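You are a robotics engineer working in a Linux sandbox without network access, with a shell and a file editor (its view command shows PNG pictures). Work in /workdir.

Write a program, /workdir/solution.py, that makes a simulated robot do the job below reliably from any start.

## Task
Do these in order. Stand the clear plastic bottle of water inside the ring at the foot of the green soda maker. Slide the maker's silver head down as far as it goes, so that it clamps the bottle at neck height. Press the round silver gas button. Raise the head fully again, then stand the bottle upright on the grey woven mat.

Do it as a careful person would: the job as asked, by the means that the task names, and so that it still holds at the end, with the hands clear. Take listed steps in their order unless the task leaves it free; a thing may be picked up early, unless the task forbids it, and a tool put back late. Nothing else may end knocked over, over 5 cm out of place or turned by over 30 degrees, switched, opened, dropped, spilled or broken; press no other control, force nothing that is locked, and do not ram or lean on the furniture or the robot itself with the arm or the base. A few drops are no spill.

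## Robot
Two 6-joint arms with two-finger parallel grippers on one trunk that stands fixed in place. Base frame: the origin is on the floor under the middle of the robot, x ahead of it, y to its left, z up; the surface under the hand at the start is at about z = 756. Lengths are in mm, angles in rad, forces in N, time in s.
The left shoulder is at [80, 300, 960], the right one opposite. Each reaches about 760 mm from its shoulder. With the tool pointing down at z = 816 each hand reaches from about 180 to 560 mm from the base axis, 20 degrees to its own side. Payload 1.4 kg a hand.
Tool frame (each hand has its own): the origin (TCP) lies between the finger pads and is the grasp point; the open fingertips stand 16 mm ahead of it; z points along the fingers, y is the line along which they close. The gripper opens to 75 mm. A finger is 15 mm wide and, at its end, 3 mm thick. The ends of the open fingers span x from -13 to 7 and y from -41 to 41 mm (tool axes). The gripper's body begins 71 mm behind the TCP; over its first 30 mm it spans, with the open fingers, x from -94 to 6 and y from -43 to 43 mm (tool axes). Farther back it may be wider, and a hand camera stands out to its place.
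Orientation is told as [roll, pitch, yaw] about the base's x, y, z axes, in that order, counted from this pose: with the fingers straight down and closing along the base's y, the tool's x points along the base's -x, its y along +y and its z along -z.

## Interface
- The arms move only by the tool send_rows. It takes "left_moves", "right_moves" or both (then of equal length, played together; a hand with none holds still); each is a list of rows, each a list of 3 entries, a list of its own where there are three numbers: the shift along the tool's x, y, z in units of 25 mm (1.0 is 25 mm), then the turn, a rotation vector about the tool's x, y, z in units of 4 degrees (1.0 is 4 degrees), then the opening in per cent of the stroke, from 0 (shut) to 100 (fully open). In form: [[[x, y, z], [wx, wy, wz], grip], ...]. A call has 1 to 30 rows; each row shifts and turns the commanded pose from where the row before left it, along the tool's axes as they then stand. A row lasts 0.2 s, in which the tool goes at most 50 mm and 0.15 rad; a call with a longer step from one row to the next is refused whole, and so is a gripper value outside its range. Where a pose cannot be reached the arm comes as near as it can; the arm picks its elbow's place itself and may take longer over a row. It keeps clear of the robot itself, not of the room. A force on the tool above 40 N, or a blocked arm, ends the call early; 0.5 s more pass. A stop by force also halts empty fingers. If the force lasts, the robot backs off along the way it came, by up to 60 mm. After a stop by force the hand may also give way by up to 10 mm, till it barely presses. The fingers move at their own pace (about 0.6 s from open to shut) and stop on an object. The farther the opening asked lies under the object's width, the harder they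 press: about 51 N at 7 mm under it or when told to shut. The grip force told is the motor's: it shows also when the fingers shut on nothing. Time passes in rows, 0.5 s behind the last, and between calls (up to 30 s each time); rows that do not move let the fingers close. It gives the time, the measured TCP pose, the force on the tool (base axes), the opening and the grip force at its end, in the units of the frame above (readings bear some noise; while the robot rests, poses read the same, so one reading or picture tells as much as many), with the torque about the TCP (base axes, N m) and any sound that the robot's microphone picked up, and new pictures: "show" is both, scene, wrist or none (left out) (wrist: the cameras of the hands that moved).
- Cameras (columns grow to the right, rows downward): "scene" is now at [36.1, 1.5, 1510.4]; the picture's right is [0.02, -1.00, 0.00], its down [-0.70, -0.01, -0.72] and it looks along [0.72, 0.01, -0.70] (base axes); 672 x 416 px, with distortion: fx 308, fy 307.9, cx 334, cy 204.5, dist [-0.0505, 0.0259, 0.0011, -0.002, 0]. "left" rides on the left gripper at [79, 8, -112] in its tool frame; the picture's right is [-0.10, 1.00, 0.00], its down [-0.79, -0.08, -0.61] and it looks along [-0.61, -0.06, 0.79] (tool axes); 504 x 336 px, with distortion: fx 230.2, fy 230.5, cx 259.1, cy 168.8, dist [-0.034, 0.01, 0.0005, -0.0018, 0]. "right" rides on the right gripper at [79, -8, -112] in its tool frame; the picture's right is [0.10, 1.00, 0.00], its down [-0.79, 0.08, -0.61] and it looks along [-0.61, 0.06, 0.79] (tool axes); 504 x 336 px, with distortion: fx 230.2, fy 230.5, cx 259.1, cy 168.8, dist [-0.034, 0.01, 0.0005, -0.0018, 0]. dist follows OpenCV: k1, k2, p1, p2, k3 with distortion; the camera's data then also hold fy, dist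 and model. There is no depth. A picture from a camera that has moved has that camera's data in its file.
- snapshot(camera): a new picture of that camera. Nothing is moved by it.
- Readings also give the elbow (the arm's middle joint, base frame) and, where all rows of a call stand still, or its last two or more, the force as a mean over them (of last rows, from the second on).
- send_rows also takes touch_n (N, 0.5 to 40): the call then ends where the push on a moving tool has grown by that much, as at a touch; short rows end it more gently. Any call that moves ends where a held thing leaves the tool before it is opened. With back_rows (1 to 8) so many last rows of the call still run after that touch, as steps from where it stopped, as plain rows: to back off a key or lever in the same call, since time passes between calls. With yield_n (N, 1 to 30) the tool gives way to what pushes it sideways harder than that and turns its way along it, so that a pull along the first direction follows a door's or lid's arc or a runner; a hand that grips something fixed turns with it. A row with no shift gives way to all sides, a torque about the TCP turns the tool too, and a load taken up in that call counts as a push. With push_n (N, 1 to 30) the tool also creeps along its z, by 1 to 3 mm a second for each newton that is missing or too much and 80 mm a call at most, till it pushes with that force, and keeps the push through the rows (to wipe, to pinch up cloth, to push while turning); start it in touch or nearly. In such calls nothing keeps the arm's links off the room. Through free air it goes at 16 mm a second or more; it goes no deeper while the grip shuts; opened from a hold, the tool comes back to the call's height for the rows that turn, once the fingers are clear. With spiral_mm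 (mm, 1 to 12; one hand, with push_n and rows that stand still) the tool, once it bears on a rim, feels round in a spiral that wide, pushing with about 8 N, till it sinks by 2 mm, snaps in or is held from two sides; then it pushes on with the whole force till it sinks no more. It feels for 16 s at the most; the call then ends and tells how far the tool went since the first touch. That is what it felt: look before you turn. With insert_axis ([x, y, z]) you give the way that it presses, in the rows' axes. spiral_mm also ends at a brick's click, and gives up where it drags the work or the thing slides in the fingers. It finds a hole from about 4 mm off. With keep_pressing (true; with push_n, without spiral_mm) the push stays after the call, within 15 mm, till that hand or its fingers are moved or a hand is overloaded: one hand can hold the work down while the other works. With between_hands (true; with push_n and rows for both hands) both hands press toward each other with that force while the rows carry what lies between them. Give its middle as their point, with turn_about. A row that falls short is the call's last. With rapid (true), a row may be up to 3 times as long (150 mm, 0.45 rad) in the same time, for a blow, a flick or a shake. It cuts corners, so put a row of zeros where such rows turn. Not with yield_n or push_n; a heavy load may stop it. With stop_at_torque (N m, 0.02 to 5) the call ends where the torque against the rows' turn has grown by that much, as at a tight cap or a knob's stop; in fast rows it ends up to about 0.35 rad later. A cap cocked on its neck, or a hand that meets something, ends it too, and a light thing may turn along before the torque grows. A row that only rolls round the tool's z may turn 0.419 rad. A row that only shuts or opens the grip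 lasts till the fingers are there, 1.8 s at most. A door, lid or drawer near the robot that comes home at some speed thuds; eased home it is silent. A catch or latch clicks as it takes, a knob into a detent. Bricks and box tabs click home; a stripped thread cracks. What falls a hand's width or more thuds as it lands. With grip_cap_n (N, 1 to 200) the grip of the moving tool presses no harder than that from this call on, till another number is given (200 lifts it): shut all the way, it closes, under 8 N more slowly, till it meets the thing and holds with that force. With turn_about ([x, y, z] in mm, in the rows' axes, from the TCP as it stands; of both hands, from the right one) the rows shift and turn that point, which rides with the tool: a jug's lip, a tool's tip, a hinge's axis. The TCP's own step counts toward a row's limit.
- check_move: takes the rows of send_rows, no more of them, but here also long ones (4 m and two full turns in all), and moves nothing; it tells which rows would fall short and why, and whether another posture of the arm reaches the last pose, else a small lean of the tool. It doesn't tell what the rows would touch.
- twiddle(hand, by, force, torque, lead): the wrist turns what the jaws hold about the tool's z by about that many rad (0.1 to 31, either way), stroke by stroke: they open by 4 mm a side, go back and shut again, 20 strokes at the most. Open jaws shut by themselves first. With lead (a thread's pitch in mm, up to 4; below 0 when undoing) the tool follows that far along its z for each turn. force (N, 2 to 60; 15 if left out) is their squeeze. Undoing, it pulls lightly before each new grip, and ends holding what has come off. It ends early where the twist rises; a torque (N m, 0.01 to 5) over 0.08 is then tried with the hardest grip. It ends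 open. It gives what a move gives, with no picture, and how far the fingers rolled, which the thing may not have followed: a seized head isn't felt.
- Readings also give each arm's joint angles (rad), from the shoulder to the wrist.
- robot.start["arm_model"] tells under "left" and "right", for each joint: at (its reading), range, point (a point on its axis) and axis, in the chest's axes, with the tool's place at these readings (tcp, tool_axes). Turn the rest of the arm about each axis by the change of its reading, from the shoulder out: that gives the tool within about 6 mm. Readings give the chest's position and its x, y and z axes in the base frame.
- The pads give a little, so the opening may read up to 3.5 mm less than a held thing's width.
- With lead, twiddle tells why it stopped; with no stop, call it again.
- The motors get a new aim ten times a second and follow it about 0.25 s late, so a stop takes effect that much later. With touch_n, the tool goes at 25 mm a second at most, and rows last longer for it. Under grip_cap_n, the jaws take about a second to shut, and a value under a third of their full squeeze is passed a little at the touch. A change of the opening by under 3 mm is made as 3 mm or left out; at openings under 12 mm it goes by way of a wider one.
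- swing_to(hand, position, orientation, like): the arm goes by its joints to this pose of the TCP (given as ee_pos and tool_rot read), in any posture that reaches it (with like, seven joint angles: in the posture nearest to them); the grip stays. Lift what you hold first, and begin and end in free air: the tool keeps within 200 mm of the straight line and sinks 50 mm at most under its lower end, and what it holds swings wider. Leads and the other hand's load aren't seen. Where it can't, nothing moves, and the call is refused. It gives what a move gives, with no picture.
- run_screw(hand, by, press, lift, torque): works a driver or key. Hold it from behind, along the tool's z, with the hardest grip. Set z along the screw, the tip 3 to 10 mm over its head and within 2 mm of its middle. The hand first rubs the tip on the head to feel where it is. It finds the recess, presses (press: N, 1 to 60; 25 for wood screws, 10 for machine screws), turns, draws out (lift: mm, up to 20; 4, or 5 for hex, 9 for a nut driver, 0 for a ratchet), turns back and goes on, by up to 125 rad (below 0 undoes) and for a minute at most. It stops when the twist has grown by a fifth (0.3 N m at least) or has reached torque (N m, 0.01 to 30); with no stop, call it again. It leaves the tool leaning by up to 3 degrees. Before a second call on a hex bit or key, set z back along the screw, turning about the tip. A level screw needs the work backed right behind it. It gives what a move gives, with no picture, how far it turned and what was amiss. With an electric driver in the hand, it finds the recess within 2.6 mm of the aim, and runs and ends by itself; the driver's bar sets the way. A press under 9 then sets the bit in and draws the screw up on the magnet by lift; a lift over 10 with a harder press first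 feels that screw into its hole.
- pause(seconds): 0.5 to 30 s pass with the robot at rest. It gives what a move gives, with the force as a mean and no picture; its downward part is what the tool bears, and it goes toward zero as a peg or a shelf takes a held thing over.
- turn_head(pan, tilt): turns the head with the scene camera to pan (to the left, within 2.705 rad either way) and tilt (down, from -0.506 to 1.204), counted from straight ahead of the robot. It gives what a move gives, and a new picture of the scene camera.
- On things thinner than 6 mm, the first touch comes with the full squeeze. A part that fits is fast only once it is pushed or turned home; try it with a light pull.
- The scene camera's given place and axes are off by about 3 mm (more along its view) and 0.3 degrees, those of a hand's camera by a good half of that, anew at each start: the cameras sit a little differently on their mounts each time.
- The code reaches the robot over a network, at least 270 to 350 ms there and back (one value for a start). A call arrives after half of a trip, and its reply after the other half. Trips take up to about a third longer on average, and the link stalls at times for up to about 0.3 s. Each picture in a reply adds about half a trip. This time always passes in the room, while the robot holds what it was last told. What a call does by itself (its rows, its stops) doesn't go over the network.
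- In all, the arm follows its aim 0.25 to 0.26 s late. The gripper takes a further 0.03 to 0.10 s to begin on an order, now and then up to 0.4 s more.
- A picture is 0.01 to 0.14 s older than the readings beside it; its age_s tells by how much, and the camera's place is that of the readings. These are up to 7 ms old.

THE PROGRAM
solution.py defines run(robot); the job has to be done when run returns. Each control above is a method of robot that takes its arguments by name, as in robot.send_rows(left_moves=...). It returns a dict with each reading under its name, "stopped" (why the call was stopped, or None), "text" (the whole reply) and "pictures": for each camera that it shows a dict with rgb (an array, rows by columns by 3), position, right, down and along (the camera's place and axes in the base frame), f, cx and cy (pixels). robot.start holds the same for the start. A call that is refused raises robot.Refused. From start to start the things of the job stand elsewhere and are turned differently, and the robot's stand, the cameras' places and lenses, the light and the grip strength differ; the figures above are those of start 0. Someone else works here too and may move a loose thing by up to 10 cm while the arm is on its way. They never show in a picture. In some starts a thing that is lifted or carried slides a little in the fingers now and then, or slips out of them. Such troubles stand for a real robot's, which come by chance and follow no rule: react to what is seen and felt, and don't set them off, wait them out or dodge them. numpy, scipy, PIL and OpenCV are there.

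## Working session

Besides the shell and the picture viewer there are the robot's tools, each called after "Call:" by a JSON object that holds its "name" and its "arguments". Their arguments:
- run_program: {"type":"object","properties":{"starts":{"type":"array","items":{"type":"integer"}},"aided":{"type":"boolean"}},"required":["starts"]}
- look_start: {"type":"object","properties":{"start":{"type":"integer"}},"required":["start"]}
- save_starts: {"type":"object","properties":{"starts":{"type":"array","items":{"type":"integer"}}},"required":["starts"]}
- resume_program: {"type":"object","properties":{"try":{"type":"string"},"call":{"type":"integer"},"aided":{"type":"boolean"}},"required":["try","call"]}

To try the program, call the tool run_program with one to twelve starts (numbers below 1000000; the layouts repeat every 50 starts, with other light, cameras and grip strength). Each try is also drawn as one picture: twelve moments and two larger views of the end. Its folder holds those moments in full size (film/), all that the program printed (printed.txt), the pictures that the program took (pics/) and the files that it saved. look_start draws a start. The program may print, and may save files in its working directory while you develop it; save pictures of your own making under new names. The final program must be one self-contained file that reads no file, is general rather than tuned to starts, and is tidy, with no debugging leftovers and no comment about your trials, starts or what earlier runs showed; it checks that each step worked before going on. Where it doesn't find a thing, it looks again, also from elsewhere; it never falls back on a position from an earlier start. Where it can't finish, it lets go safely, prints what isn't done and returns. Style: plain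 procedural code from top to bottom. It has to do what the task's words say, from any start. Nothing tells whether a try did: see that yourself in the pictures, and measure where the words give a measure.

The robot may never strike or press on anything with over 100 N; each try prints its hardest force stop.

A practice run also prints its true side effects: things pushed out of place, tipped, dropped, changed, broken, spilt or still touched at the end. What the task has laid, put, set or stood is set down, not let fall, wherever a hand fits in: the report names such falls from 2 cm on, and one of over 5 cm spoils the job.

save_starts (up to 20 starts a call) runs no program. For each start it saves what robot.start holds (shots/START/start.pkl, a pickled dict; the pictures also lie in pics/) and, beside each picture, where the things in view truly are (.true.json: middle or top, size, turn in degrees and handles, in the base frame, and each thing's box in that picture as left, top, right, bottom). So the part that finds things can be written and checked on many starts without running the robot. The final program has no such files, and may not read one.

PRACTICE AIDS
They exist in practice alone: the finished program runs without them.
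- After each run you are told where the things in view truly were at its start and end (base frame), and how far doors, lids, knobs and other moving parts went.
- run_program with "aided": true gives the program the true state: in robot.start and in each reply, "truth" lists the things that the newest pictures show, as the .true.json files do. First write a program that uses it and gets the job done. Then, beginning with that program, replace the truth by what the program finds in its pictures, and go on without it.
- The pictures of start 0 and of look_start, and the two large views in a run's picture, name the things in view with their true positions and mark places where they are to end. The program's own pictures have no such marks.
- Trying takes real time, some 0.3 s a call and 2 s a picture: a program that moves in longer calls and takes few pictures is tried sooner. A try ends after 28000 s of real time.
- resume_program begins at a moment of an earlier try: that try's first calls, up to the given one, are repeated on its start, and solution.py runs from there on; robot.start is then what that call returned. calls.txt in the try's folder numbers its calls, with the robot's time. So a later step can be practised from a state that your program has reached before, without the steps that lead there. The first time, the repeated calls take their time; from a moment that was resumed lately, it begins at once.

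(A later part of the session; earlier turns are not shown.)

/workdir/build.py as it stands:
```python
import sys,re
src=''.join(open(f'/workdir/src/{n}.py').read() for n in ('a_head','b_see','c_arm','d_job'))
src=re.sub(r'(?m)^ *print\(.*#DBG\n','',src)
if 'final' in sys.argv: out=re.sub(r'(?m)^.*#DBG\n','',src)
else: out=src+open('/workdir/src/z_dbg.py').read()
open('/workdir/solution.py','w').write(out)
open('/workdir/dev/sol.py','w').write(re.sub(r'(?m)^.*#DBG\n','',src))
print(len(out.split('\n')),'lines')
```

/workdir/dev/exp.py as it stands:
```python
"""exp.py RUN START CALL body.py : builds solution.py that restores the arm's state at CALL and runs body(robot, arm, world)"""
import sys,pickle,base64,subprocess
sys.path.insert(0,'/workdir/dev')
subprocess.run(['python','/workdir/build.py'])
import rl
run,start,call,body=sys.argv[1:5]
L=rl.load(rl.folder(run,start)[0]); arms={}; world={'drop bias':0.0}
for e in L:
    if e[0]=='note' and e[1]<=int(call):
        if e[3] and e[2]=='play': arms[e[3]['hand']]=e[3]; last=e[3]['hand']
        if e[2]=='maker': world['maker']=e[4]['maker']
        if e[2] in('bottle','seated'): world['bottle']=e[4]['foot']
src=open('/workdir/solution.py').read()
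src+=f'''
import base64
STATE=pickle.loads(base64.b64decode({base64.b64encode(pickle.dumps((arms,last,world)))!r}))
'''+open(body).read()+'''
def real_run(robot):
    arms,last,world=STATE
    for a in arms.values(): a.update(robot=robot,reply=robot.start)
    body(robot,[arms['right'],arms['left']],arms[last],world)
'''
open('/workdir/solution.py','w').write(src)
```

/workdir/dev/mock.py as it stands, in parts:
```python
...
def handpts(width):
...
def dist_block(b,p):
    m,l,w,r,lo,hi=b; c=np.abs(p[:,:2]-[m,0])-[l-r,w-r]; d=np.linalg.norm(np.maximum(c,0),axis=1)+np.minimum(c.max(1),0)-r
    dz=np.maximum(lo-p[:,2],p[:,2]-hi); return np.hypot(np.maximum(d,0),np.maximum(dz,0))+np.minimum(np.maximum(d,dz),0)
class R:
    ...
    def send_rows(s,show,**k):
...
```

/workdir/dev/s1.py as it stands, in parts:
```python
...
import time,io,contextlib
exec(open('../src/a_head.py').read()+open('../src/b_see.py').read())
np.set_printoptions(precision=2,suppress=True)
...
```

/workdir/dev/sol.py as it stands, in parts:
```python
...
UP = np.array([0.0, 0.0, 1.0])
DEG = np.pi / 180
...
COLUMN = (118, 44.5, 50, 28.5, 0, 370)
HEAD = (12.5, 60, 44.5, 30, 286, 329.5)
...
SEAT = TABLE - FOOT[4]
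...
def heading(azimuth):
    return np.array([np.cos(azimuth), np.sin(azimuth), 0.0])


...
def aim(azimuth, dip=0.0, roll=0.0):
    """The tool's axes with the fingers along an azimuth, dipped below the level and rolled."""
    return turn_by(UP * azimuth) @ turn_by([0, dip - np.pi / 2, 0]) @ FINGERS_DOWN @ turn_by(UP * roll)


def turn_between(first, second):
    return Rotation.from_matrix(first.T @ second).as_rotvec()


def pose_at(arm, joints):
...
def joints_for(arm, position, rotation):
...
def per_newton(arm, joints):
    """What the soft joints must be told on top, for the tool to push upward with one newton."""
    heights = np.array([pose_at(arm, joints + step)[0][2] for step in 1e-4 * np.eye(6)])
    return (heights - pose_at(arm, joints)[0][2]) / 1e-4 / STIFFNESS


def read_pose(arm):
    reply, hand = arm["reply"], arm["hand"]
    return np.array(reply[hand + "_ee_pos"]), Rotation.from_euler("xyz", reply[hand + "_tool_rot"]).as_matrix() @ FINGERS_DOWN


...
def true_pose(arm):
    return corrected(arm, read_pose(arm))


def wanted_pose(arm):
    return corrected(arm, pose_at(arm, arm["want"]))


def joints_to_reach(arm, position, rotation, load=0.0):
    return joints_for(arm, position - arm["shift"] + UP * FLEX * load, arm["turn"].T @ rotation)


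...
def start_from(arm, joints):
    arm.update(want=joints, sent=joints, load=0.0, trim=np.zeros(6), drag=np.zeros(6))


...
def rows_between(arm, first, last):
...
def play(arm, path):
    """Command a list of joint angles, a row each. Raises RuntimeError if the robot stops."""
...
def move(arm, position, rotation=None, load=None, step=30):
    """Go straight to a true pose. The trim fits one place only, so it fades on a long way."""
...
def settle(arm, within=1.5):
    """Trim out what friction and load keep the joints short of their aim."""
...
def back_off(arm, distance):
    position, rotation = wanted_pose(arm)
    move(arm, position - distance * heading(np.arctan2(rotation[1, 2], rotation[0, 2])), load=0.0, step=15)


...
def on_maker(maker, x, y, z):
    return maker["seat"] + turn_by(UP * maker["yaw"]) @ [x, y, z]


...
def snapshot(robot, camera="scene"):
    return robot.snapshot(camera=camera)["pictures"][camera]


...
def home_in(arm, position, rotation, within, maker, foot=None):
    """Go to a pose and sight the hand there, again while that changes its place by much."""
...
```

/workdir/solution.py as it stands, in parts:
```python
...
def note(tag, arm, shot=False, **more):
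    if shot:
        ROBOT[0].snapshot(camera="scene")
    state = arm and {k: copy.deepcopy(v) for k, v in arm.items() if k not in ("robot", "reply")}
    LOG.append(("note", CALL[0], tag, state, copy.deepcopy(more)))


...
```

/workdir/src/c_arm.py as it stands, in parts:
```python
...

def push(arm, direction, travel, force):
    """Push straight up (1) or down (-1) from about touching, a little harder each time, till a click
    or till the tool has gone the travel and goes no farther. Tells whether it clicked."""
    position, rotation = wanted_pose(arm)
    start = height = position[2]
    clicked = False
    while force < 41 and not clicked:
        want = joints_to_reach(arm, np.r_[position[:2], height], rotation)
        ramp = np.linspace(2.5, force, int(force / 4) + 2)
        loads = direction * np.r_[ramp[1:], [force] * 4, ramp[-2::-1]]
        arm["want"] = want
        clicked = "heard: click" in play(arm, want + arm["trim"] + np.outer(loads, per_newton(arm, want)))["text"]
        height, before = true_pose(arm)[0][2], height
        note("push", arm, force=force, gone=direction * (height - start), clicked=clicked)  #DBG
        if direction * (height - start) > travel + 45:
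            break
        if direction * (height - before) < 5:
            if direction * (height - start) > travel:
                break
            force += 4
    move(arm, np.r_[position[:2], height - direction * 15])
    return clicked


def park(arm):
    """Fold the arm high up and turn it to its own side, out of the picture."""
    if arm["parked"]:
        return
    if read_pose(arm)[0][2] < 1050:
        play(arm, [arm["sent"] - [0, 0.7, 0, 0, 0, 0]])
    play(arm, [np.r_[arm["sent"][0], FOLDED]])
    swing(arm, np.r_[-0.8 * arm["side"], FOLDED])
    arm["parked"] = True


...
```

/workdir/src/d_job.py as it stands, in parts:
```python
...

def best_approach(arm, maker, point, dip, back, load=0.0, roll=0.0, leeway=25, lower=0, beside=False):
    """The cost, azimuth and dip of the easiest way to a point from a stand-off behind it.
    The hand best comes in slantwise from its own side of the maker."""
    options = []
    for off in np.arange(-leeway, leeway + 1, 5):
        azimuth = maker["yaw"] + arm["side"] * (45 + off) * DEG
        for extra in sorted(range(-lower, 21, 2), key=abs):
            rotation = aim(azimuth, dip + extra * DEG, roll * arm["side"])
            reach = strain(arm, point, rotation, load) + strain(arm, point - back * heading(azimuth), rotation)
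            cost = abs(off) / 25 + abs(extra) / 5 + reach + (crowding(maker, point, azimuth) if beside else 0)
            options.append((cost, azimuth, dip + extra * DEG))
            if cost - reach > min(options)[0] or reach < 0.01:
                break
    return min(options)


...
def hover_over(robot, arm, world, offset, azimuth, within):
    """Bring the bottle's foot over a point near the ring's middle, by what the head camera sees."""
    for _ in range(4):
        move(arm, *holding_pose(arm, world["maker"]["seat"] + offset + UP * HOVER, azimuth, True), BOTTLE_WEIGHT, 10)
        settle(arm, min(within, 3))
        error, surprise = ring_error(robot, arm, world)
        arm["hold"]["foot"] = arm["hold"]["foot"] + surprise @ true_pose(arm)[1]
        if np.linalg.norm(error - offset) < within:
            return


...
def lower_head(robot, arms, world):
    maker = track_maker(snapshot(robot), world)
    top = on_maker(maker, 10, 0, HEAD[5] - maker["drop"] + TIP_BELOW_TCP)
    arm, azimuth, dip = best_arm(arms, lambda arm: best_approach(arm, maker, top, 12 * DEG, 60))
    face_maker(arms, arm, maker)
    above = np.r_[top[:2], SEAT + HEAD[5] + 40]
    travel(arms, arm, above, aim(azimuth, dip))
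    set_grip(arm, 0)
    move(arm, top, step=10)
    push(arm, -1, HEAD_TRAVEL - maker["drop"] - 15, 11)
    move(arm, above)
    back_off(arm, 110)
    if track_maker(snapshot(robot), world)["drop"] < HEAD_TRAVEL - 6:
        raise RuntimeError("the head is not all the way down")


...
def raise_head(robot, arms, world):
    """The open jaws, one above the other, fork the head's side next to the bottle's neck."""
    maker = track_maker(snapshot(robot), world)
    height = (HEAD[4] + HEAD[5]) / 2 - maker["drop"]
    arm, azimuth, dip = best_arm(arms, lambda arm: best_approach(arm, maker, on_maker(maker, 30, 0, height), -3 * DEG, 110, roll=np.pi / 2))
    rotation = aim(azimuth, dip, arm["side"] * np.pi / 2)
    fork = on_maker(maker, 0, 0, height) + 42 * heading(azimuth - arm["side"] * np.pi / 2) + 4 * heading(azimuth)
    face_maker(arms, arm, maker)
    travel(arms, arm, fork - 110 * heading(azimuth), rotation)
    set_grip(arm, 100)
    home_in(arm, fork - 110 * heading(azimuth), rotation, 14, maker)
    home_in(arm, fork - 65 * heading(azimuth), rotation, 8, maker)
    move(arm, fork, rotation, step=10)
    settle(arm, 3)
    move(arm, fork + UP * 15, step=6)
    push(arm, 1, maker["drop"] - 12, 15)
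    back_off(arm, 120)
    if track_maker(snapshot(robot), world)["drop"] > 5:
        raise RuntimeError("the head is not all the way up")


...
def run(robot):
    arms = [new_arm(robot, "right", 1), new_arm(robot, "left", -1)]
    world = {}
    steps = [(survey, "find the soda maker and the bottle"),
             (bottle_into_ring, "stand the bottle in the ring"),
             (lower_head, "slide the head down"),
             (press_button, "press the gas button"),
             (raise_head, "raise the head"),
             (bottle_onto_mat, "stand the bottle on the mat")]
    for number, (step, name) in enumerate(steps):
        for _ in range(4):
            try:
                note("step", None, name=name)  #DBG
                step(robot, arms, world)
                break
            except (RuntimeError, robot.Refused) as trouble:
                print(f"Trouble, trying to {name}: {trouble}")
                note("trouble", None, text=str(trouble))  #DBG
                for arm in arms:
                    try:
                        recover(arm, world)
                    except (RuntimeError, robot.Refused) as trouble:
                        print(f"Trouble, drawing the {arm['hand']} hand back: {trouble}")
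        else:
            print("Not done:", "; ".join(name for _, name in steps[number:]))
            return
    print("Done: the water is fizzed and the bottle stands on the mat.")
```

```bash
cd /workdir; cat dev/mock.py; cat dev/tab.py; python dev/rl.py 12 0 2>/dev/null | head -3; grep -h "push\|force" runs/01[0-3]*/printed.txt | head -40
```

```text
import sol,pickle,sys,io,contextlib,numpy as np,cv2
from sol import *
from tab import truth
np.set_printoptions(precision=0,suppress=True,linewidth=220)
def handpts(width):
    P=[]
    for y in (-width/2-3,width/2+3):
        for z in np.linspace(16,-71,10):
            top=-13-(16-z)*.93
            P+=[[x,y,z] for x in np.linspace(top,7,4)]
    P+=[[x,y,z] for x in (-94,-45,6) for y in (-43,0,43) for z in (-71,-101,-150)]
    P+=[[x,y,z] for x in (55,100) for y in (-30,0,30) for z in (-90,-135)]
    return np.array(P,float)
def dist_block(b,p):
    m,l,w,r,lo,hi=b; c=np.abs(p[:,:2]-[m,0])-[l-r,w-r]; d=np.linalg.norm(np.maximum(c,0),axis=1)+np.minimum(c.max(1),0)-r
    dz=np.maximum(lo-p[:,2],p[:,2]-hi); return np.hypot(np.maximum(d,0),np.maximum(dz,0))+np.minimum(np.maximum(d,dz),0)
class R:
    class Refused(Exception): pass
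    def __init__(s,n,move=(0,0)):
        T=truth(n); s.start=pickle.load(open(f'../shots/{n}/start.pkl','rb')); se=T['soda maker bottle seat']
        s.m=dict(seat=np.r_[se['top'][:2],SEAT],yaw=(se['yaw']+90)*DEG,drop=0); s.foot=np.r_[np.array(T['soda bottle']['centre'][:2])+move,TABLE]
        C=np.ascontiguousarray(np.array(T['woven table mat']['corners'],np.float32)[:,:2]); G=level_grid(TABLE+3,4); s.C=C
        mask=cv2.fillConvexPoly(np.zeros(G.shape[:2],np.uint8),np.round((C-[100,-700])/4).astype(np.int32),1); dep=4*cv2.distanceTransform(np.pad(mask,1),cv2.DIST_L2,5)[1:-1,1:-1]
        s.mat=G[dep>55],dep[dep>55]; s.arms={}; s.t=0; s.calls=0; s.pics=0; s.step=''; s.S={}; s.extra=0
    def low(s,k,v): s.S[s.step,k]=min(s.S.get((s.step,k),1e9),v)
    def reply(s,h,text='',q=None):
        a=s.arms[h]; q=a['want'] if q is None else q
        p,Rm=pose_at(a,np.clip(q,LOWEST,HIGHEST)); p=p+UP*s.extra; s.extra=0
        import warnings; warnings.simplefilter('ignore')
        return {h+'_ee_pos':p,h+'_tool_rot':Rotation.from_matrix(Rm@FINGERS_DOWN).as_euler('xyz'),h+'_width':75 if a['grip'] else 43 if a['hold'] else 0,'stopped':None,'text':text}
    def check(s,a,q):
        p,Rm=pose_at(a,q); P=handpts(75 if a['grip'] else 43 if a['hold'] else 0)@Rm.T+p; L=(P-s.m['seat'])@turn_by(UP*s.m['yaw']); d=s.m['drop']
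        s.low('col',dist_block(COLUMN,L).min()); s.low('head',dist_block(HEAD[:4]+(HEAD[4]-d,HEAD[5]-d),L).min())
        if a['hold'] is None:
            z=P[:,2]-s.foot[2]; r=np.interp(z,[0,150,199,225],[40,40,22,22]); dd=np.linalg.norm(P[:,:2]-s.foot[:2],axis=1)-r
            s.low('bot',np.hypot(np.maximum(dd,0),np.maximum(z-225,0)).min())
        s.low('q',np.minimum(q-LOWEST,HIGHEST-q).min()*100)
    def send_rows(s,show,**k):
        (name,rows),=k.items(); h=name[:-6]; a=s.arms[h]; s.calls+=1; s.t+=.2*len(rows)+.9; text=''
        fr=sys._getframe(1); caller=fr.f_back.f_code.co_name; path=fr.f_locals['path']
        if caller=='push':
            text='heard: click'
            if s.step=='lower_head': s.m['drop']=58; s.extra=-58
            if s.step=='raise_head': s.m['drop']=0; s.extra=58
        elif caller in('park','travel'):
            for u,v in zip(path,path[1:]):
                for q in np.linspace(u,v,12): s.check(a,q)
            a['want']=path[-1]
        elif caller=='follow':
            l=fr.f_back.f_locals
            if not(fr.f_back.f_back.f_back.f_code.co_name=='push'):
              for (p,Rm),ld in zip(l['poses'],l['loads']):
                s.check(a,joints_to_reach(a,p,Rm)); 
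            for q in path: s.low('told',np.minimum(q-LOWEST,HIGHEST-q).min()*100)
            s.low('-miss',-np.linalg.norm(wanted_pose(a)[0]-l['poses'][-1][0])); s.low('-dip',-l['dip']/DEG)
            s.low('-lag',-np.linalg.norm(pose_at(a,a['sent'])[0]-pose_at(a,a['want'])[0]))
        r=s.reply(h,text)
        if a['hold']: s.foot=held_bottle(dict(a,reply=r))[0]
        return r
    def swing_to(s,hand,position,orientation):
        s.calls+=1; s.t+=1.5; return s.reply(hand,q=sys._getframe(1).f_locals['joints'])
    def snapshot(s,camera): s.calls+=1; s.pics+=1; s.t+=1.5; return {'pictures':{camera:s.start['pictures'][camera]}}
    def turn_head(s,pan,tilt): return s.snapshot('scene')
def go(n,move=(0,0)):
    r=R(n,move); keep=dict(vars(sol)); plans=[]
    def na(robot,h,side): a=keep['new_arm'](robot,h,side); r.arms[h]=a; return a
    def fb(p,f,foot,reach,lean=0,axis=UP,up=0): return np.r_[r.foot[:2],foot[2]],axis,.5
    def wrap(name):
        def f(*a): r.step=name; return keep[name](*a)
        setattr(sol,name,f)
    for name in('survey','bottle_into_ring','lower_head','press_button','raise_head','bottle_onto_mat'): wrap(name)
    def ba(arms,plan):
        o=keep['best_arm'](arms,plan); c=plan(o[0]); plans.append(o[0]['hand'][0].upper()+'%.1f'%c[0]+''.join('/%.0f'%(v/DEG) for v in c[1:])); return o
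    vars(sol).update(new_arm=na,best_arm=ba,find_maker=lambda p,d:dict(r.m),find_bottle=lambda p,near=None:r.foot.copy(),head_drop=lambda p,m:r.m['drop'],edge_field=lambda *a:None,
      fit_maker=lambda *a:(dict(r.m),.5),fit_bottle=fb,fit_hand=lambda arm,*a:(dict(arm),.5),fit_outline=lambda *a:(np.zeros(3),np.eye(3),.5),find_mat=lambda p:r.mat,woven=lambda p:None,values_at=lambda *a:np.ones(3))
    o=io.StringIO()
    try:
        with contextlib.redirect_stdout(o): sol.run(r)
    finally: vars(sol).update(keep)
    lim={'col':17,'head':6,'bot':8,'q':5,'told':1,'-miss':-4,'-dip':-1,'-lag':-70}
    bad=[f'{st[:5]}:{k}={v:.0f}' for (st,k),v in r.S.items() if v<lim[k] and (st,k) not in(('lower_head','head'),('raise_head','head'),('press_button','col'))]
    print(n,r.m['seat'][:2],f'{r.calls}c {r.pics}p {r.t:.0f}s',*plans,'in%.0f'%cv2.pointPolygonTest(r.C,tuple(map(float,r.foot[:2])),True),*bad,o.getvalue().replace('Done: the water is fizzed and the bottle stands on the mat.\n','')[:200])
if __name__=='__main__':
    for n in (map(int,sys.argv[1:]) if len(sys.argv)>1 else range(50)): go(n)
import json,pickle,numpy as np
def truth(s):
    T={}
    for c in ['scene','left','right']:
        for t in json.load(open(f'/workdir/shots/{s}/pics/000_{c}.true.json'))['things']: T.setdefault(t['name'],t)
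    return T
if __name__=='__main__':
  for s in range(30,50):
    T=truth(s)
    d=pickle.load(open(f'shots/{s}/start.pkl','rb'))
    g=lambda n,k: T.get(n,{}).get(k)
    print(s,'bot',g('soda bottle','centre'),'seat',g('soda maker bottle seat','top'),g('soda maker bottle seat','yaw'),'mat',g('woven table mat','centre'),d['head pan, tilt'], np.round(d['left_ee_pos']),np.round(d['right_ee_pos']))
  print(truth(17)['woven table mat'])
5 push   t=161 p=[ 527.8  -47.1 1066.3] dp=[5.8 2.9 0.3] dR=[ 0.  -2.5 -0.5] ld=-25.0 F=[1.0, 1.4, 0.7] w=0.0 stopped in row 28 (right hand): the arm was blocked (hand on  
```

```bash
cd /workdir/dev; cat > y5.py <<'E'
from mock import *
np.set_printoptions(precision=2,suppress=True)
def fingerpts():
    P=[]
    for y in (-37.5,37.5):
        for z in np.linspace(16,-71,30):
            P+=[[x,y,z] for x in np.linspace(-13-(16-z)*.93,7,14)]
    return np.array(P)
arm=dict(shoulder=np.array([60,-300,960.]),shift=np.zeros(3),turn=np.eye(3),side=1)
F=fingerpts(); H=handpts(75)
for seat in ((562,-20),(512,-120),(512,-20),(562,-120)):
  m=dict(seat=np.r_[seat,SEAT],yaw=0,drop=58); h=(HEAD[4]+HEAD[5])/2-58
  print(seat)
  for az,lat,dep in ((45,42,4),(55,42,-4),(60,40,-8),(65,40,-12),(70,39,-16),(75,38,-20),(80,37,-22)):
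    a=az*DEG; R_=aim(a,-3*DEG,np.pi/2); p=on_maker(m,0,0,h+15)+lat*heading(a-np.pi/2)+dep*heading(a)
    q=joints_for(arm,p,R_); pn=per_newton(arm,q)
    L=H@R_.T+p-m['seat']; Lf=F@R_.T+p-m['seat']; low=Lf[Lf[:,2]<h]
    inside=-dist_block(HEAD[:4]+(-1e3,1e3),low)
    r=np.interp(L[:,2]-4,[0,150,199,225],[40,40,22,22]); bot=(np.linalg.norm(L[:,:2],axis=1)-r)[L[:,2]<225].min()
    print(az,lat,dep,'q',q,'wrist/N %.1f'%(pn[3]*1e3),'lag35 %.0f'%np.linalg.norm(pose_at(arm,q+35*pn)[0]-p),'told',(q+35*pn)[[1,3]],'col %.0f bot %.0f under %.0f'%(dist_block(COLUMN,np.r_[L,Lf]).min(),bot,inside.max()))
E
python y5.py
```

```text
(562, -20)
45 42 4 q [ 0.23  0.64  1.77 -0.91  0.55  1.6 ] wrist/N -17.5 lag35 318 told [ 0.4  -1.52] col 19 bot 13 under 33
55 42 -4 q [ 0.19  0.72  1.64 -0.86  0.77  1.62] wrist/N -14.8 lag35 281 told [ 0.48 -1.38] col 20 bot 13 under 36
60 40 -8 q [ 0.18  0.76  1.57 -0.84  0.87  1.63] wrist/N -13.4 lag35 264 told [ 0.52 -1.31] col 20 bot 11 under 37
65 40 -12 q [ 0.16  0.81  1.48 -0.81  0.97  1.65] wrist/N -12.0 lag35 247 told [ 0.57 -1.23] col 19 bot 11 under 36
70 39 -16 q [ 0.15  0.87  1.38 -0.78  1.07  1.67] wrist/N -10.5 lag35 233 told [ 0.63 -1.15] col 18 bot 11 under 35
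75 38 -20 q [ 0.15  0.93  1.27 -0.76  1.16  1.69] wrist/N -9.0 lag35 220 told [ 0.69 -1.07] col 16 bot 11 under 34
80 37 -22 q [ 0.15  1.    1.13 -0.73  1.25  1.73] wrist/N -7.6 lag35 211 told [ 0.77 -1.  ] col 12 bot 11 under 35
(512, -120)
45 42 4 q [ 0.01  0.46  2.09 -1.05  0.77  1.62] wrist/N -14.7 lag35 234 told [ 0.26 -1.57] col 19 bot 13 under 33
55 42 -4 q [-0.02  0.54  1.96 -1.02  0.98  1.65] wrist/N -11.8 lag35 200 told [ 0.34 -1.44] col 20 bot 13 under 36
60 40 -8 q [-0.03  0.58  1.89 -1.02  1.07  1.67] wrist/N -10.4 lag35 185 told [ 0.38 -1.38] col 20 bot 11 under 37
65 40 -12 q [-0.04  0.63  1.81 -1.01  1.17  1.69] wrist/N -8.9 lag35 173 told [ 0.43 -1.32] col 19 bot 11 under 36
70 39 -16 q [-0.04  0.69  1.73 -1.02  1.26  1.73] wrist/N -7.4 lag35 163 told [ 0.49 -1.28] col 18 bot 11 under 35
75 38 -20 q [-0.04  0.75  1.64 -1.06  1.35  1.8 ] wrist/N -5.9 lag35 156 told [ 0.55 -1.26] col 16 bot 11 under 34
80 37 -22 q [-0.04  0.83  1.53 -1.16  1.43  1.94] wrist/N -4.4 lag35 157 told [ 0.63 -1.31] col 12 bot 11 under 35
(512, -20)
45 42 4 q [ 0.26  0.5   2.02 -1.01  0.53  1.6 ] wrist/N -17.8 lag35 297 told [ 0.27 -1.63] col 19 bot 13 under 33
55 42 -4 q [ 0.21  0.57  1.91 -0.98  0.75  1.62] wrist/N -15.1 lag35 259 told [ 0.35 -1.5 ] col 20 bot 13 under 36
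60 40 -8 q [ 0.2   0.6   1.85 -0.96  0.85  1.63] wrist/N -13.7 lag35 241 told [ 0.38 -1.44] col 20 bot 11 under 37
65 40 -12 q [ 0.18  0.65  1.77 -0.94  0.95  1.64] wrist/N -12.2 lag35 224 told [ 0.43 -1.37] col 19 bot 11 under 36
70 39 -16 q [ 0.17  0.7   1.69 -0.92  1.05  1.66] wrist/N -10.7 lag35 209 told [ 0.48 -1.3 ] col 18 bot 11 under 35
75 38 -20 q [ 0.16  0.75  1.61 -0.91  1.14  1.69] wrist/N -9.3 lag35 196 told [ 0.53 -1.23] col 16 bot 11 under 34
80 37 -22 q [ 0.16  0.81  1.5  -0.9   1.23  1.72] wrist/N -7.9 lag35 187 told [ 0.59 -1.18] col 12 bot 11 under 35
(562, -120)
45 42 4 q [ 0.01  0.61  1.84 -0.95  0.77  1.62] wrist/N -14.7 lag35 260 told [ 0.38 -1.46] col 19 bot 13 under 33
55 42 -4 q [-0.02  0.7   1.69 -0.91  0.98  1.65] wrist/N -11.8 lag35 226 told [ 0.47 -1.32] col 20 bot 13 under 36
60 40 -8 q [-0.03  0.74  1.61 -0.89  1.07  1.67] wrist/N -10.4 lag35 211 told [ 0.52 -1.26] col 20 bot 11 under 37
65 40 -12 q [-0.03  0.8   1.52 -0.88  1.17  1.69] wrist/N -8.9 lag35 199 told [ 0.57 -1.19] col 19 bot 11 under 36
70 39 -16 q [-0.04  0.86  1.42 -0.87  1.26  1.73] wrist/N -7.5 lag35 189 told [ 0.63 -1.14] col 18 bot 11 under 35
75 38 -20 q [-0.04  0.93  1.31 -0.9   1.34  1.8 ] wrist/N -6.0 lag35 183 told [ 0.7  -1.11] col 16 bot 11 under 34
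80 37 -22 q [-0.04  1.02  1.16 -0.97  1.42  1.93] wrist/N -4.5 lag35 183 told [ 0.8  -1.13] col 12 bot 11 under 35
```

```bash
cd /workdir; cat > dev/b2.py <<'E'
def body(robot,arms,arm,world):
    np.set_printoptions(precision=2,suppress=True,linewidth=200)
    def tr():
        r=robot.snapshot(camera='scene'); T={t['name']:t for t in r['truth']}
        s=T['soda maker bottle seat']; b=T['soda bottle']
        return s['top'],s['yaw'],T['soda maker head']['now'],b['centre'],b['tilt']
    maker=world['maker']; move(arm,wanted_pose(arm)[0]-UP*15); back_off(arm,110)
    az=70*DEG; rotation=aim(az,-3*DEG,np.pi/2); fork=on_maker(maker,31.5,-28,(HEAD[4]+HEAD[5])/2-58)
    home_in(arm, fork - 110 * heading(az), rotation, 14, maker)
    home_in(arm, fork - 65 * heading(az), rotation, 8, maker)
    move(arm, fork, rotation, step=10); settle(arm,3); move(arm,fork+UP*15,step=6)
    print(tr())
    position,rotation=wanted_pose(arm); height=position[2]
    for F in (15,19,23,27,31,31,31,35,39,43):
        want=joints_to_reach(arm,np.r_[position[:2],height],rotation); pn=per_newton(arm,want); arm['want']=want
        ramp=np.linspace(2.5,F,int(F/4)+2)
        loads=np.r_[ramp[1:],[F]*4,ramp[-2::-1]]
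        told=want+F*pn
        try: s=play(arm,want+np.outer(loads,pn))['text']; s='click' if 'heard' in s else ''; s+=arm['reply']['text'].split('heard')[-1][:40] if s else ''
        except RuntimeError as e: s=str(e)[:70]
        height=true_pose(arm)[0][2]
        print(F,'lag',round(np.linalg.norm(pose_at(arm,told)[0]-pose_at(arm,want)[0])),'dq',told-want,s,true_pose(arm)[0],tr())
E
python dev/exp.py 14 3 99 dev/b2.py
```

```text
1069 lines
```

Call:
{"name": "resume_program", "arguments": {"try": "014_start3", "call": 99, "aided": true}}

```text
start 3: the program crashed; ended at 187 s after 14 calls; force stops 0; side effects: soda head is still touched; picture: runs/016_start3/film.png
truly, at the start (base frame, mm): soda bottle middle [501.0, -236.0, 869.0], turned -40.0 degrees; soda maker bottle seat top [562.0, -20.0, 777.0], turned -90.0 degrees; soda maker head middle [575.0, -20.0, 1084.0], slid to 0.8 (shut 0.0, open 58.0); soda maker gas button middle [680.0, -20.0, 1151.0], slid to -0.0 (shut 0.0, open 3.0); woven table mat middle [555.0, 310.0, 758.0], its own corners [[715.0, 552.0, 758.0], [384.0, 538.0, 760.0], [401.0, 77.0, 758.0], [732.0, 91.0, 759.0]], 100% lying open; soda maker middle [615.0, -20.0, 952.0], turned -90.0 degrees
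truly, at the end (base frame, mm): soda bottle middle [566.0, -18.0, 890.0], turned -10.0 degrees; soda maker bottle seat top [562.0, -20.0, 777.0], turned -90.0 degrees; soda maker head middle [575.0, -20.0, 1027.0], slid to 57.2 (shut 0.0, open 58.0); soda maker gas button middle [680.0, -20.0, 1151.0], slid to -0.0 (shut 0.0, open 3.0); woven table mat middle [555.0, 310.0, 758.0], its own corners [[715.0, 552.0, 758.0], [384.0, 538.0, 760.0], [401.0, 77.0, 758.0], [732.0, 91.0, 759.0]], 100% lying open; soda maker middle [615.0, -20.0, 952.0], turned -90.0 degrees
truly, parts that move: soda maker head slides from 0 (shut) to 58 (open) mm: 0.8 at the start, 0.8 to 58 on the way, 57.2 at the end; soda maker gas button slides from 0 (shut) to 3 (open) mm: -0 at the start, -0 to -0 on the way, -0 at the end
([562.0, -20.0, 777.0], -90.0, 58.0, [566.0, -18.0, 890.0], 0)
15 lag 96 dq [ 0.   -0.1  -0.06 -0.15 -0.03  0.06]  [ 600.8   -48.26 1047.82] ([562.0, -20.0, 777.0], -90.0, 57.2, [566.0, -18.0, 890.0], 0)
Traceback (most recent call last):
  File "solution.py", line 1066, in run
    real_run(ROBOT[0])
    ~~~~~~~~^^^^^^^^^^
  File "solution.py", line 1098, in real_run
    body(robot,[arms['right'],arms['left']],arms[last],world)
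    ~~~~^^^^^^^^^^^^^^^^^^^^^^^^^^^^^^^^^^^^^^^^^^^^^^^^^^^^^
  File "solution.py", line 1093, in body
    print(F,'lag',round(np.linalg.norm(pose_at(arm,told)[0]-pose_at(arm,want)[0])),'dq',told-want,s,true_pose(arm)[0],tr())
                                                                                                                      ~~^^
  File "solution.py", line 1076, in tr
    s=T['soda maker bottle seat']; b=T['soda bottle']
      ~^^^^^^^^^^^^^^^^^^^^^^^^^^
KeyError: 'soda maker bottle seat'
```

```bash
cd /workdir; sed -i "s/s=T\['soda maker bottle seat'\]; b=T\['soda bottle'\]/s=T.get('soda maker',{}); b=T.get('soda bottle',{})/; s/return s\['top'\],s\['yaw'\],T\['soda maker head'\]\['now'\],b\['centre'\],b\['tilt'\]/return s.get('centre'),s.get('yaw'),s.get('tilt'),T.get('soda maker head',{}).get('now'),b.get('centre'),b.get('tilt')/" dev/b2.py; python dev/exp.py 14 3 99 dev/b2.py; ls runs/016_start3/pics; python dev/rl.py 16 3 sight; cat dev/mont.py
```

```text
1069 lines
128_right.json
128_right.png
131_right.json
131_right.png
135_scene.json
135_scene.png
137_scene.json
137_scene.png
139_scene.json
139_scene.png
4 170s sight R [ 561. -147. 1033.] sh [16.  2. -2.] tn [ 0.8  3.3 -0.9] score=0.44 bscore=0
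6 172s sight R [ 579. -112. 1026.] sh [17.  0. -2.] tn [ 0.4  3.5 -1.4] score=0.47 bscore=0
import sys,pickle,cv2,numpy as np
def mont(ims,cols,out,scale=1):
    ims=[cv2.resize(np.ascontiguousarray(i),None,fx=scale,fy=scale,interpolation=cv2.INTER_CUBIC) if scale!=1 else i for i in ims]
    H=max(i.shape[0] for i in ims);W=max(i.shape[1] for i in ims)
    rows=(len(ims)+cols-1)//cols
    M=np.zeros((rows*H,cols*W,3),np.uint8)
    for k,i in enumerate(ims): M[k//cols*H:k//cols*H+i.shape[0],k%cols*W:k%cols*W+i.shape[1]]=i
    cv2.imwrite(out,M[...,::-1])
def lab(im,t):
    im=np.ascontiguousarray(im).copy(); cv2.putText(im,str(t),(3,14),0,.5,(255,255,0),1); return im
if __name__=='__main__':
    L=pickle.load(open(sys.argv[1]+'/log.pkl','rb')); cam=sys.argv[2]
    idx=[int(a) for a in sys.argv[5:]] or [i for i,e in enumerate(L) if cam in e[1].get('pictures',{})]
    mont([lab(L[i][1]['pictures'][cam]['rgb'],f'{i} {L[i][0]}') for i in idx],int(sys.argv[3]),'/workdir/v/a.png',float(sys.argv[4]))
```

Call:
{"name": "resume_program", "arguments": {"try": "014_start3", "call": 99, "aided": true}}

```text
start 3: the program ran to its end; ended at 214 s after 29 calls; force stops 0; side effects: soda head is still touched; picture: runs/017_start3/film.png
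truly, at the start (base frame, mm): soda bottle middle [501.0, -236.0, 869.0], turned -40.0 degrees; soda maker bottle seat top [562.0, -20.0, 777.0], turned -90.0 degrees; soda maker head middle [575.0, -20.0, 1084.0], slid to 0.8 (shut 0.0, open 58.0); soda maker gas button middle [680.0, -20.0, 1151.0], slid to -0.0 (shut 0.0, open 3.0); woven table mat middle [555.0, 310.0, 758.0], its own corners [[715.0, 552.0, 758.0], [384.0, 538.0, 760.0], [401.0, 77.0, 758.0], [732.0, 91.0, 759.0]], 100% lying open; soda maker middle [615.0, -20.0, 952.0], turned -90.0 degrees
truly, at the end (base frame, mm): soda bottle middle [562.0, -19.0, 889.0], turned -10.0 degrees; soda maker head middle [571.0, -22.0, 1080.0], slid to 4.7 (shut 0.0, open 58.0); soda maker gas button middle [676.0, -21.0, 1151.0], slid to -0.0 (shut 0.0, open 3.0); woven table mat middle [555.0, 310.0, 758.0], its own corners [[715.0, 552.0, 758.0], [384.0, 538.0, 760.0], [401.0, 77.0, 758.0], [732.0, 91.0, 759.0]], 100% lying open; soda maker middle [611.0, -21.0, 952.0], turned -89.0 degrees
truly, parts that move: soda maker head slides from 0 (shut) to 58 (open) mm: 0.8 at the start, 0.8 to 58 on the way, 4.7 at the end; soda maker gas button slides from 0 (shut) to 3 (open) mm: -0 at the start, -0 to -0 on the way, -0 at the end
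([615.0, -20.0, 952.0], -90.0, 0, 58.0, [566.0, -18.0, 890.0], 0)
15 lag 97 dq [ 0.   -0.1  -0.06 -0.15 -0.03  0.06]  [ 600.84  -47.27 1047.32] ([615.0, -20.0, 952.0], -90.0, 0, 57.6, [566.0, -18.0, 890.0], 0)
19 lag 124 dq [ 0.   -0.13 -0.08 -0.19 -0.04  0.08]  [ 601.24  -47.77 1047.82] ([615.0, -20.0, 952.0], -90.0, 0, 57.5, [566.0, -18.0, 890.0], 0)
23 lag 150 dq [ 0.   -0.15 -0.1  -0.23 -0.05  0.09]  [ 601.14  -47.37 1047.72] ([615.0, -20.0, 952.0], -90.0, 0, 57.5, [566.0, -18.0, 890.0], 0)
27 lag 176 dq [ 0.   -0.18 -0.12 -0.28 -0.06  0.11]  [ 601.44  -47.27 1047.92] ([615.0, -20.0, 952.0], -90.0, 0, 57.4, [566.0, -17.0, 890.0], 0)
31 lag 202 dq [ 0.   -0.21 -0.13 -0.32 -0.07  0.12] stopped in row 10 (right hand): the arm was blocked (hand on something [ 603.34  -48.07 1048.32] ([614.0, -20.0, 952.0], -90.0, 0, 57.8, [565.0, -18.0, 890.0], 0)
31 lag 202 dq [ 0.   -0.21 -0.13 -0.32 -0.07  0.12] stopped in row 9 (right hand): the arm was blocked (hand on something  [ 601.64  -49.07 1047.82] ([613.0, -21.0, 952.0], -90.0, 0, 57.9, [564.0, -19.0, 890.0], 0)
31 lag 202 dq [ 0.   -0.21 -0.13 -0.32 -0.07  0.12] stopped in row 9 (right hand): the arm was blocked (hand on something  [ 601.94  -48.87 1053.72] ([612.0, -22.0, 952.0], -89.0, 0, 52.1, [563.0, -20.0, 890.0], 0)
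35 lag 228 dq [ 0.   -0.23 -0.15 -0.36 -0.08  0.14] stopped in row 10 (right hand): the arm was blocked (hand on something [ 598.74  -51.07 1076.72] ([612.0, -22.0, 952.0], -89.0, 0, 27.6, [563.0, -20.0, 890.0], 0)
39 lag 258 dq [ 0.   -0.26 -0.17 -0.4  -0.08  0.15] stopped in row 9 (right hand): the arm was blocked (hand on something  [ 598.14  -52.37 1087.62] ([612.0, -22.0, 952.0], -89.0, 0, 17.0, [563.0, -20.0, 889.0], 0)
43 lag 285 dq [ 0.   -0.29 -0.19 -0.44 -0.09  0.17] stopped in row 9 (right hand): the arm was blocked (hand on something  [ 597.14  -51.47 1100.12] ([611.0, -21.0, 952.0], -89.0, 0, 4.7, [562.0, -19.0, 889.0], 0)
```

```bash
cd /workdir; cat > dev/b3.py <<'E'
def body(robot,arms,arm,world):
    np.set_printoptions(precision=2,suppress=True,linewidth=200)
    def tr():
        r=robot.snapshot(camera='scene'); T={t['name']:t for t in r['truth']}
        s=T.get('soda maker',{}); b=T.get('soda bottle',{})
        return s.get('centre'),s.get('yaw'),s.get('tilt'),T.get('soda maker head',{}).get('now'),b.get('centre'),b.get('tilt')
    maker=world['maker']; move(arm,wanted_pose(arm)[0]-UP*15); back_off(arm,110)
    az=70*DEG; rotation=aim(az,-3*DEG,np.pi/2); fork=on_maker(maker,31.5,-28,(HEAD[4]+HEAD[5])/2-58)
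    home_in(arm, fork - 110 * heading(az), rotation, 14, maker)
    home_in(arm, fork - 65 * heading(az), rotation, 8, maker)
    move(arm, fork, rotation, step=10); settle(arm,3); move(arm,fork+UP*15,step=6)
    print(tr())
    position,rotation=wanted_pose(arm); height=position[2]
    for F in (10,20,27,31,33,35,37):
        want=joints_to_reach(arm,np.r_[position[:2],height],rotation); pn=per_newton(arm,want); arm['want']=want
        ramp=np.linspace(2.5,F-1,int(F/5)+2)
        loads=np.r_[ramp[1:],np.linspace(F-1,F,5)[1:],ramp[::-1]]
        path=[arm['sent'],*(want+np.outer(loads,pn))]
        rows=[row for a,b in zip(path,path[1:]) for row in rows_between(arm,a,b)]
        t=arm['reply']['time_s']
        r=robot.send_rows(right_moves=rows,yield_n=30,show='none'); arm.update(reply=r,sent=path[-1])
        if r['stopped']: start_from(arm, joints_for(arm, *read_pose(arm)))
        height=true_pose(arm)[0][2]
        print(F,len(rows),round(r['time_s']-t,1),r['text'].split('tilt:')[-1][18:],r['right_ft_force'],true_pose(arm)[0],turn_between(rotation,true_pose(arm)[1])/DEG,tr())
E
python dev/exp.py 14 3 99 dev/b3.py
```

```text
1069 lines
```

Call:
{"name": "resume_program", "arguments": {"try": "014_start3", "call": 99, "aided": true}}

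```text
start 3: the program ran to its end; ended at 204 s after 24 calls; force stops 0; side effects: soda head is still touched; picture: runs/018_start3/film.png
truly, at the start (base frame, mm): soda bottle middle [501.0, -236.0, 869.0], turned -40.0 degrees; soda maker bottle seat top [562.0, -20.0, 777.0], turned -90.0 degrees; soda maker head middle [575.0, -20.0, 1084.0], slid to 0.8 (shut 0.0, open 58.0); soda maker gas button middle [680.0, -20.0, 1151.0], slid to -0.0 (shut 0.0, open 3.0); woven table mat middle [555.0, 310.0, 758.0], its own corners [[715.0, 552.0, 758.0], [384.0, 538.0, 760.0], [401.0, 77.0, 758.0], [732.0, 91.0, 759.0]], 100% lying open; soda maker middle [615.0, -20.0, 952.0], turned -90.0 degrees
truly, at the end (base frame, mm): soda bottle middle [564.0, -19.0, 890.0], turned -10.0 degrees; soda maker head middle [573.0, -21.0, 1054.0], slid to 30.5 (shut 0.0, open 58.0); soda maker gas button middle [678.0, -21.0, 1151.0], slid to -0.0 (shut 0.0, open 3.0); woven table mat middle [555.0, 310.0, 758.0], its own corners [[715.0, 552.0, 758.0], [384.0, 538.0, 760.0], [401.0, 77.0, 758.0], [732.0, 91.0, 759.0]], 100% lying open; soda maker middle [613.0, -21.0, 952.0], turned -89.0 degrees
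truly, parts that move: soda maker head slides from 0 (shut) to 58 (open) mm: 0.8 at the start, 0.8 to 58 on the way, 30.5 at the end; soda maker gas button slides from 0 (shut) to 3 (open) mm: -0 at the start, -0 to -0 on the way, -0 at the end
([615.0, -20.0, 952.0], -90.0, 0, 58.0, [566.0, -18.0, 890.0], 0)
10 11 3.6  [-3.4, -0.4, -0.4] [ 601.24  -47.88 1046.82] [-0.64 -0.18 -1.03] ([615.0, -20.0, 952.0], -90.0, 0, 57.7, [566.0, -18.0, 890.0], 0)
20 15 4.4  [-2.5, -0.6, -2.5] [ 601.34  -46.88 1047.32] [-0.36 -0.12 -0.28] ([615.0, -20.0, 952.0], -90.0, 0, 57.6, [566.0, -18.0, 890.0], 0)
27 17 4.7  [-1.4, 0.2, -2.8] [ 602.44  -48.58 1047.62] [-0.35 -0.36 -0.12] ([615.0, -20.0, 952.0], -90.0, 0, 57.5, [566.0, -17.0, 890.0], 0)
31 19 3.1 tops so far: 1
stopped in row 9 (right hand): the arm was blocked (hand on something outside); the commanded pose is now the measured one [-4.1, -1.2, -2.2] [ 602.74  -48.08 1048.42] [ 0.68 -0.32  0.97] ([614.0, -20.0, 952.0], -90.0, 0, 57.4, [565.0, -17.0, 890.0], 0)
33 19 2.9 tops so far: 2
stopped in row 8 (right hand): the arm was blocked (hand on something outside); the commanded pose is now the measured one [-7.6, -0.9, -0.7] [ 604.34  -48.78 1054.92] [ 0.23 -1.5   0.61] ([613.0, -21.0, 952.0], -89.0, 0, 50.7, [564.0, -19.0, 890.0], 0)
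35 21 3.0 tops so far: 3
stopped in row 9 (right hand): the arm was blocked (hand on something outside); the commanded pose is now the measured one [-4.8, -1.1, -0.8] [ 599.14  -49.28 1069.52] [-1.53 -0.44 -1.23] ([613.0, -21.0, 952.0], -89.0, 0, 35.3, [564.0, -19.0, 890.0], 0)
37 21 2.8 tops so far: 4
stopped in row 8 (right hand): the arm was blocked (hand on something outside); the commanded pose is now the measured one [-7.2, -1.0, -3.0] [ 596.34  -49.18 1074.52] [-0.65  0.02 -0.67] ([613.0, -21.0, 952.0], -89.0, 0, 30.5, [564.0, -19.0, 890.0], 0)
```

```bash
cd /workdir; python - <<'E'
import re
p='src/c_arm.py'; s=open(p).read()
a=s.index('def push('); b=s.index('def park(')
s=s[:a]+'''def push(arm, direction, travel, force):
    """Push straight up (1) or down (-1) from about touching, a little harder each time, till a click
    or till the tool has gone the travel and goes no farther. Tells whether it clicked.
    The robot cuts a hard push short, so the stroke may take several."""
    position, rotation = wanted_pose(arm)
    start = height = position[2]
    for _ in range(16):
        arm["want"] = joints_to_reach(arm, np.r_[position[:2], height], rotation)
        ramp = np.linspace(2.5, force, int(force / 5) + 2)
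        loads = direction * np.r_[ramp[1:], [force] * 4, ramp[-2::-1]]
        with contextlib.suppress(RuntimeError):
            play(arm, arm["want"] + arm["trim"] + np.outer(loads, per_newton(arm, arm["want"])))
        clicked = "heard: click" in arm["reply"]["text"]
        height, before = true_pose(arm)[0][2], height
        gone, gained = direction * (height - start), direction * (height - before)
        note("push", arm, force=force, gone=gone, clicked=clicked, stop=arm["reply"]["stopped"], dq=force * per_newton(arm, arm["want"])[1] * 1000)  #DBG
        if clicked or gone > travel + (45 if gained > 5 else 0):
            break
        force = min(force + 2 * (gained < 15), 36)
    move(arm, np.r_[position[:2], height - direction * 15], rotation)
    return clicked


'''+s[b:]
open(p,'w').write(s)
p='src/a_head.py'; s=open(p).read()
s=s.replace('import warnings\n','import contextlib\nimport warnings\n'); open(p,'w').write(s)
p='src/d_job.py'; s=open(p).read()
s=s.replace('def best_approach(arm, maker, point, dip, back, load=0.0, roll=0.0, leeway=25, lower=0, beside=False):','def best_approach(arm, maker, point, dip, back, load=0.0, roll=0.0, slant=45, leeway=25, lower=0, beside=False):')
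s=s.replace('arm["side"] * (45 + off) * DEG','arm["side"] * (slant + off) * DEG')
s=s.replace('best_approach(arm, maker, top, 12 * DEG, 60))','best_approach(arm, maker, top, 12 * DEG, 60, slant=60))')
s=s.replace('''best_approach(arm, maker, on_maker(maker, 30, 0, height), -3 * DEG, 110, roll=np.pi / 2))''','''best_approach(arm, maker, on_maker(maker, 30, 0, height), -3 * DEG, 110, roll=np.pi / 2, slant=55, leeway=15))''')
s=s.replace('''fork = on_maker(maker, 0, 0, height) + 42 * heading(azimuth - arm["side"] * np.pi / 2) + 4 * heading(azimuth)''','''fork = on_maker(maker, 32, -28 * arm["side"], height)''')
open(p,'w').write(s)
E
python build.py; cd dev; python mock.py 0 3 17 32 42; cd ..; python - <<'E'
s=open('/workdir/solution.py').read()
s=s.replace('''             (bottle_into_ring, "stand the bottle in the ring"),\n''','').replace('''             (press_button, "press the gas button"),\n''','').replace('''(raise_head, "raise the head"),\n             (bottle_onto_mat, "stand the bottle on the mat")]''','''(raise_head, "raise the head")]''').replace('''for _ in range(4):
            try:''','''for _ in range(2):
            try:''')
open('/workdir/solution.py','w').write(s)
E
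```

```text
1069 lines
0 [512. -70.] 119c 40p 224s R1.2 R0.0/60/12 R0.0/45/12 R0.0/55/-3 L1.8 in153 
3 [562. -20.] 119c 40p 223s R1.4 R0.0/60/12 R1.6/35/6 R0.0/55/-3 L1.3 in160 
17 [412. 313.] 136c 42p 273s L3.0 L0.0/-15/12 L0.0/0/12 L0.8/-20/-1 L6.6 in113 bottl:q=-149 bottl:told=0 bottl:-dip=-2 bottl:-lag=-75 lower:q=-2 lower:told=0 bottl:head=3 bottl:q=-121 bottl:told=0 
32 [512. -70.] 114c 39p 217s L2.4 L0.0/-60/12 L1.2/-45/6 L0.0/-55/-3 L1.8 in153 
42 [512. -20.] 114c 39p 219s L2.5 L0.0/-60/12 L0.2/-40/12 L0.0/-55/-3 L1.6 in162 bottl:q=4 
```

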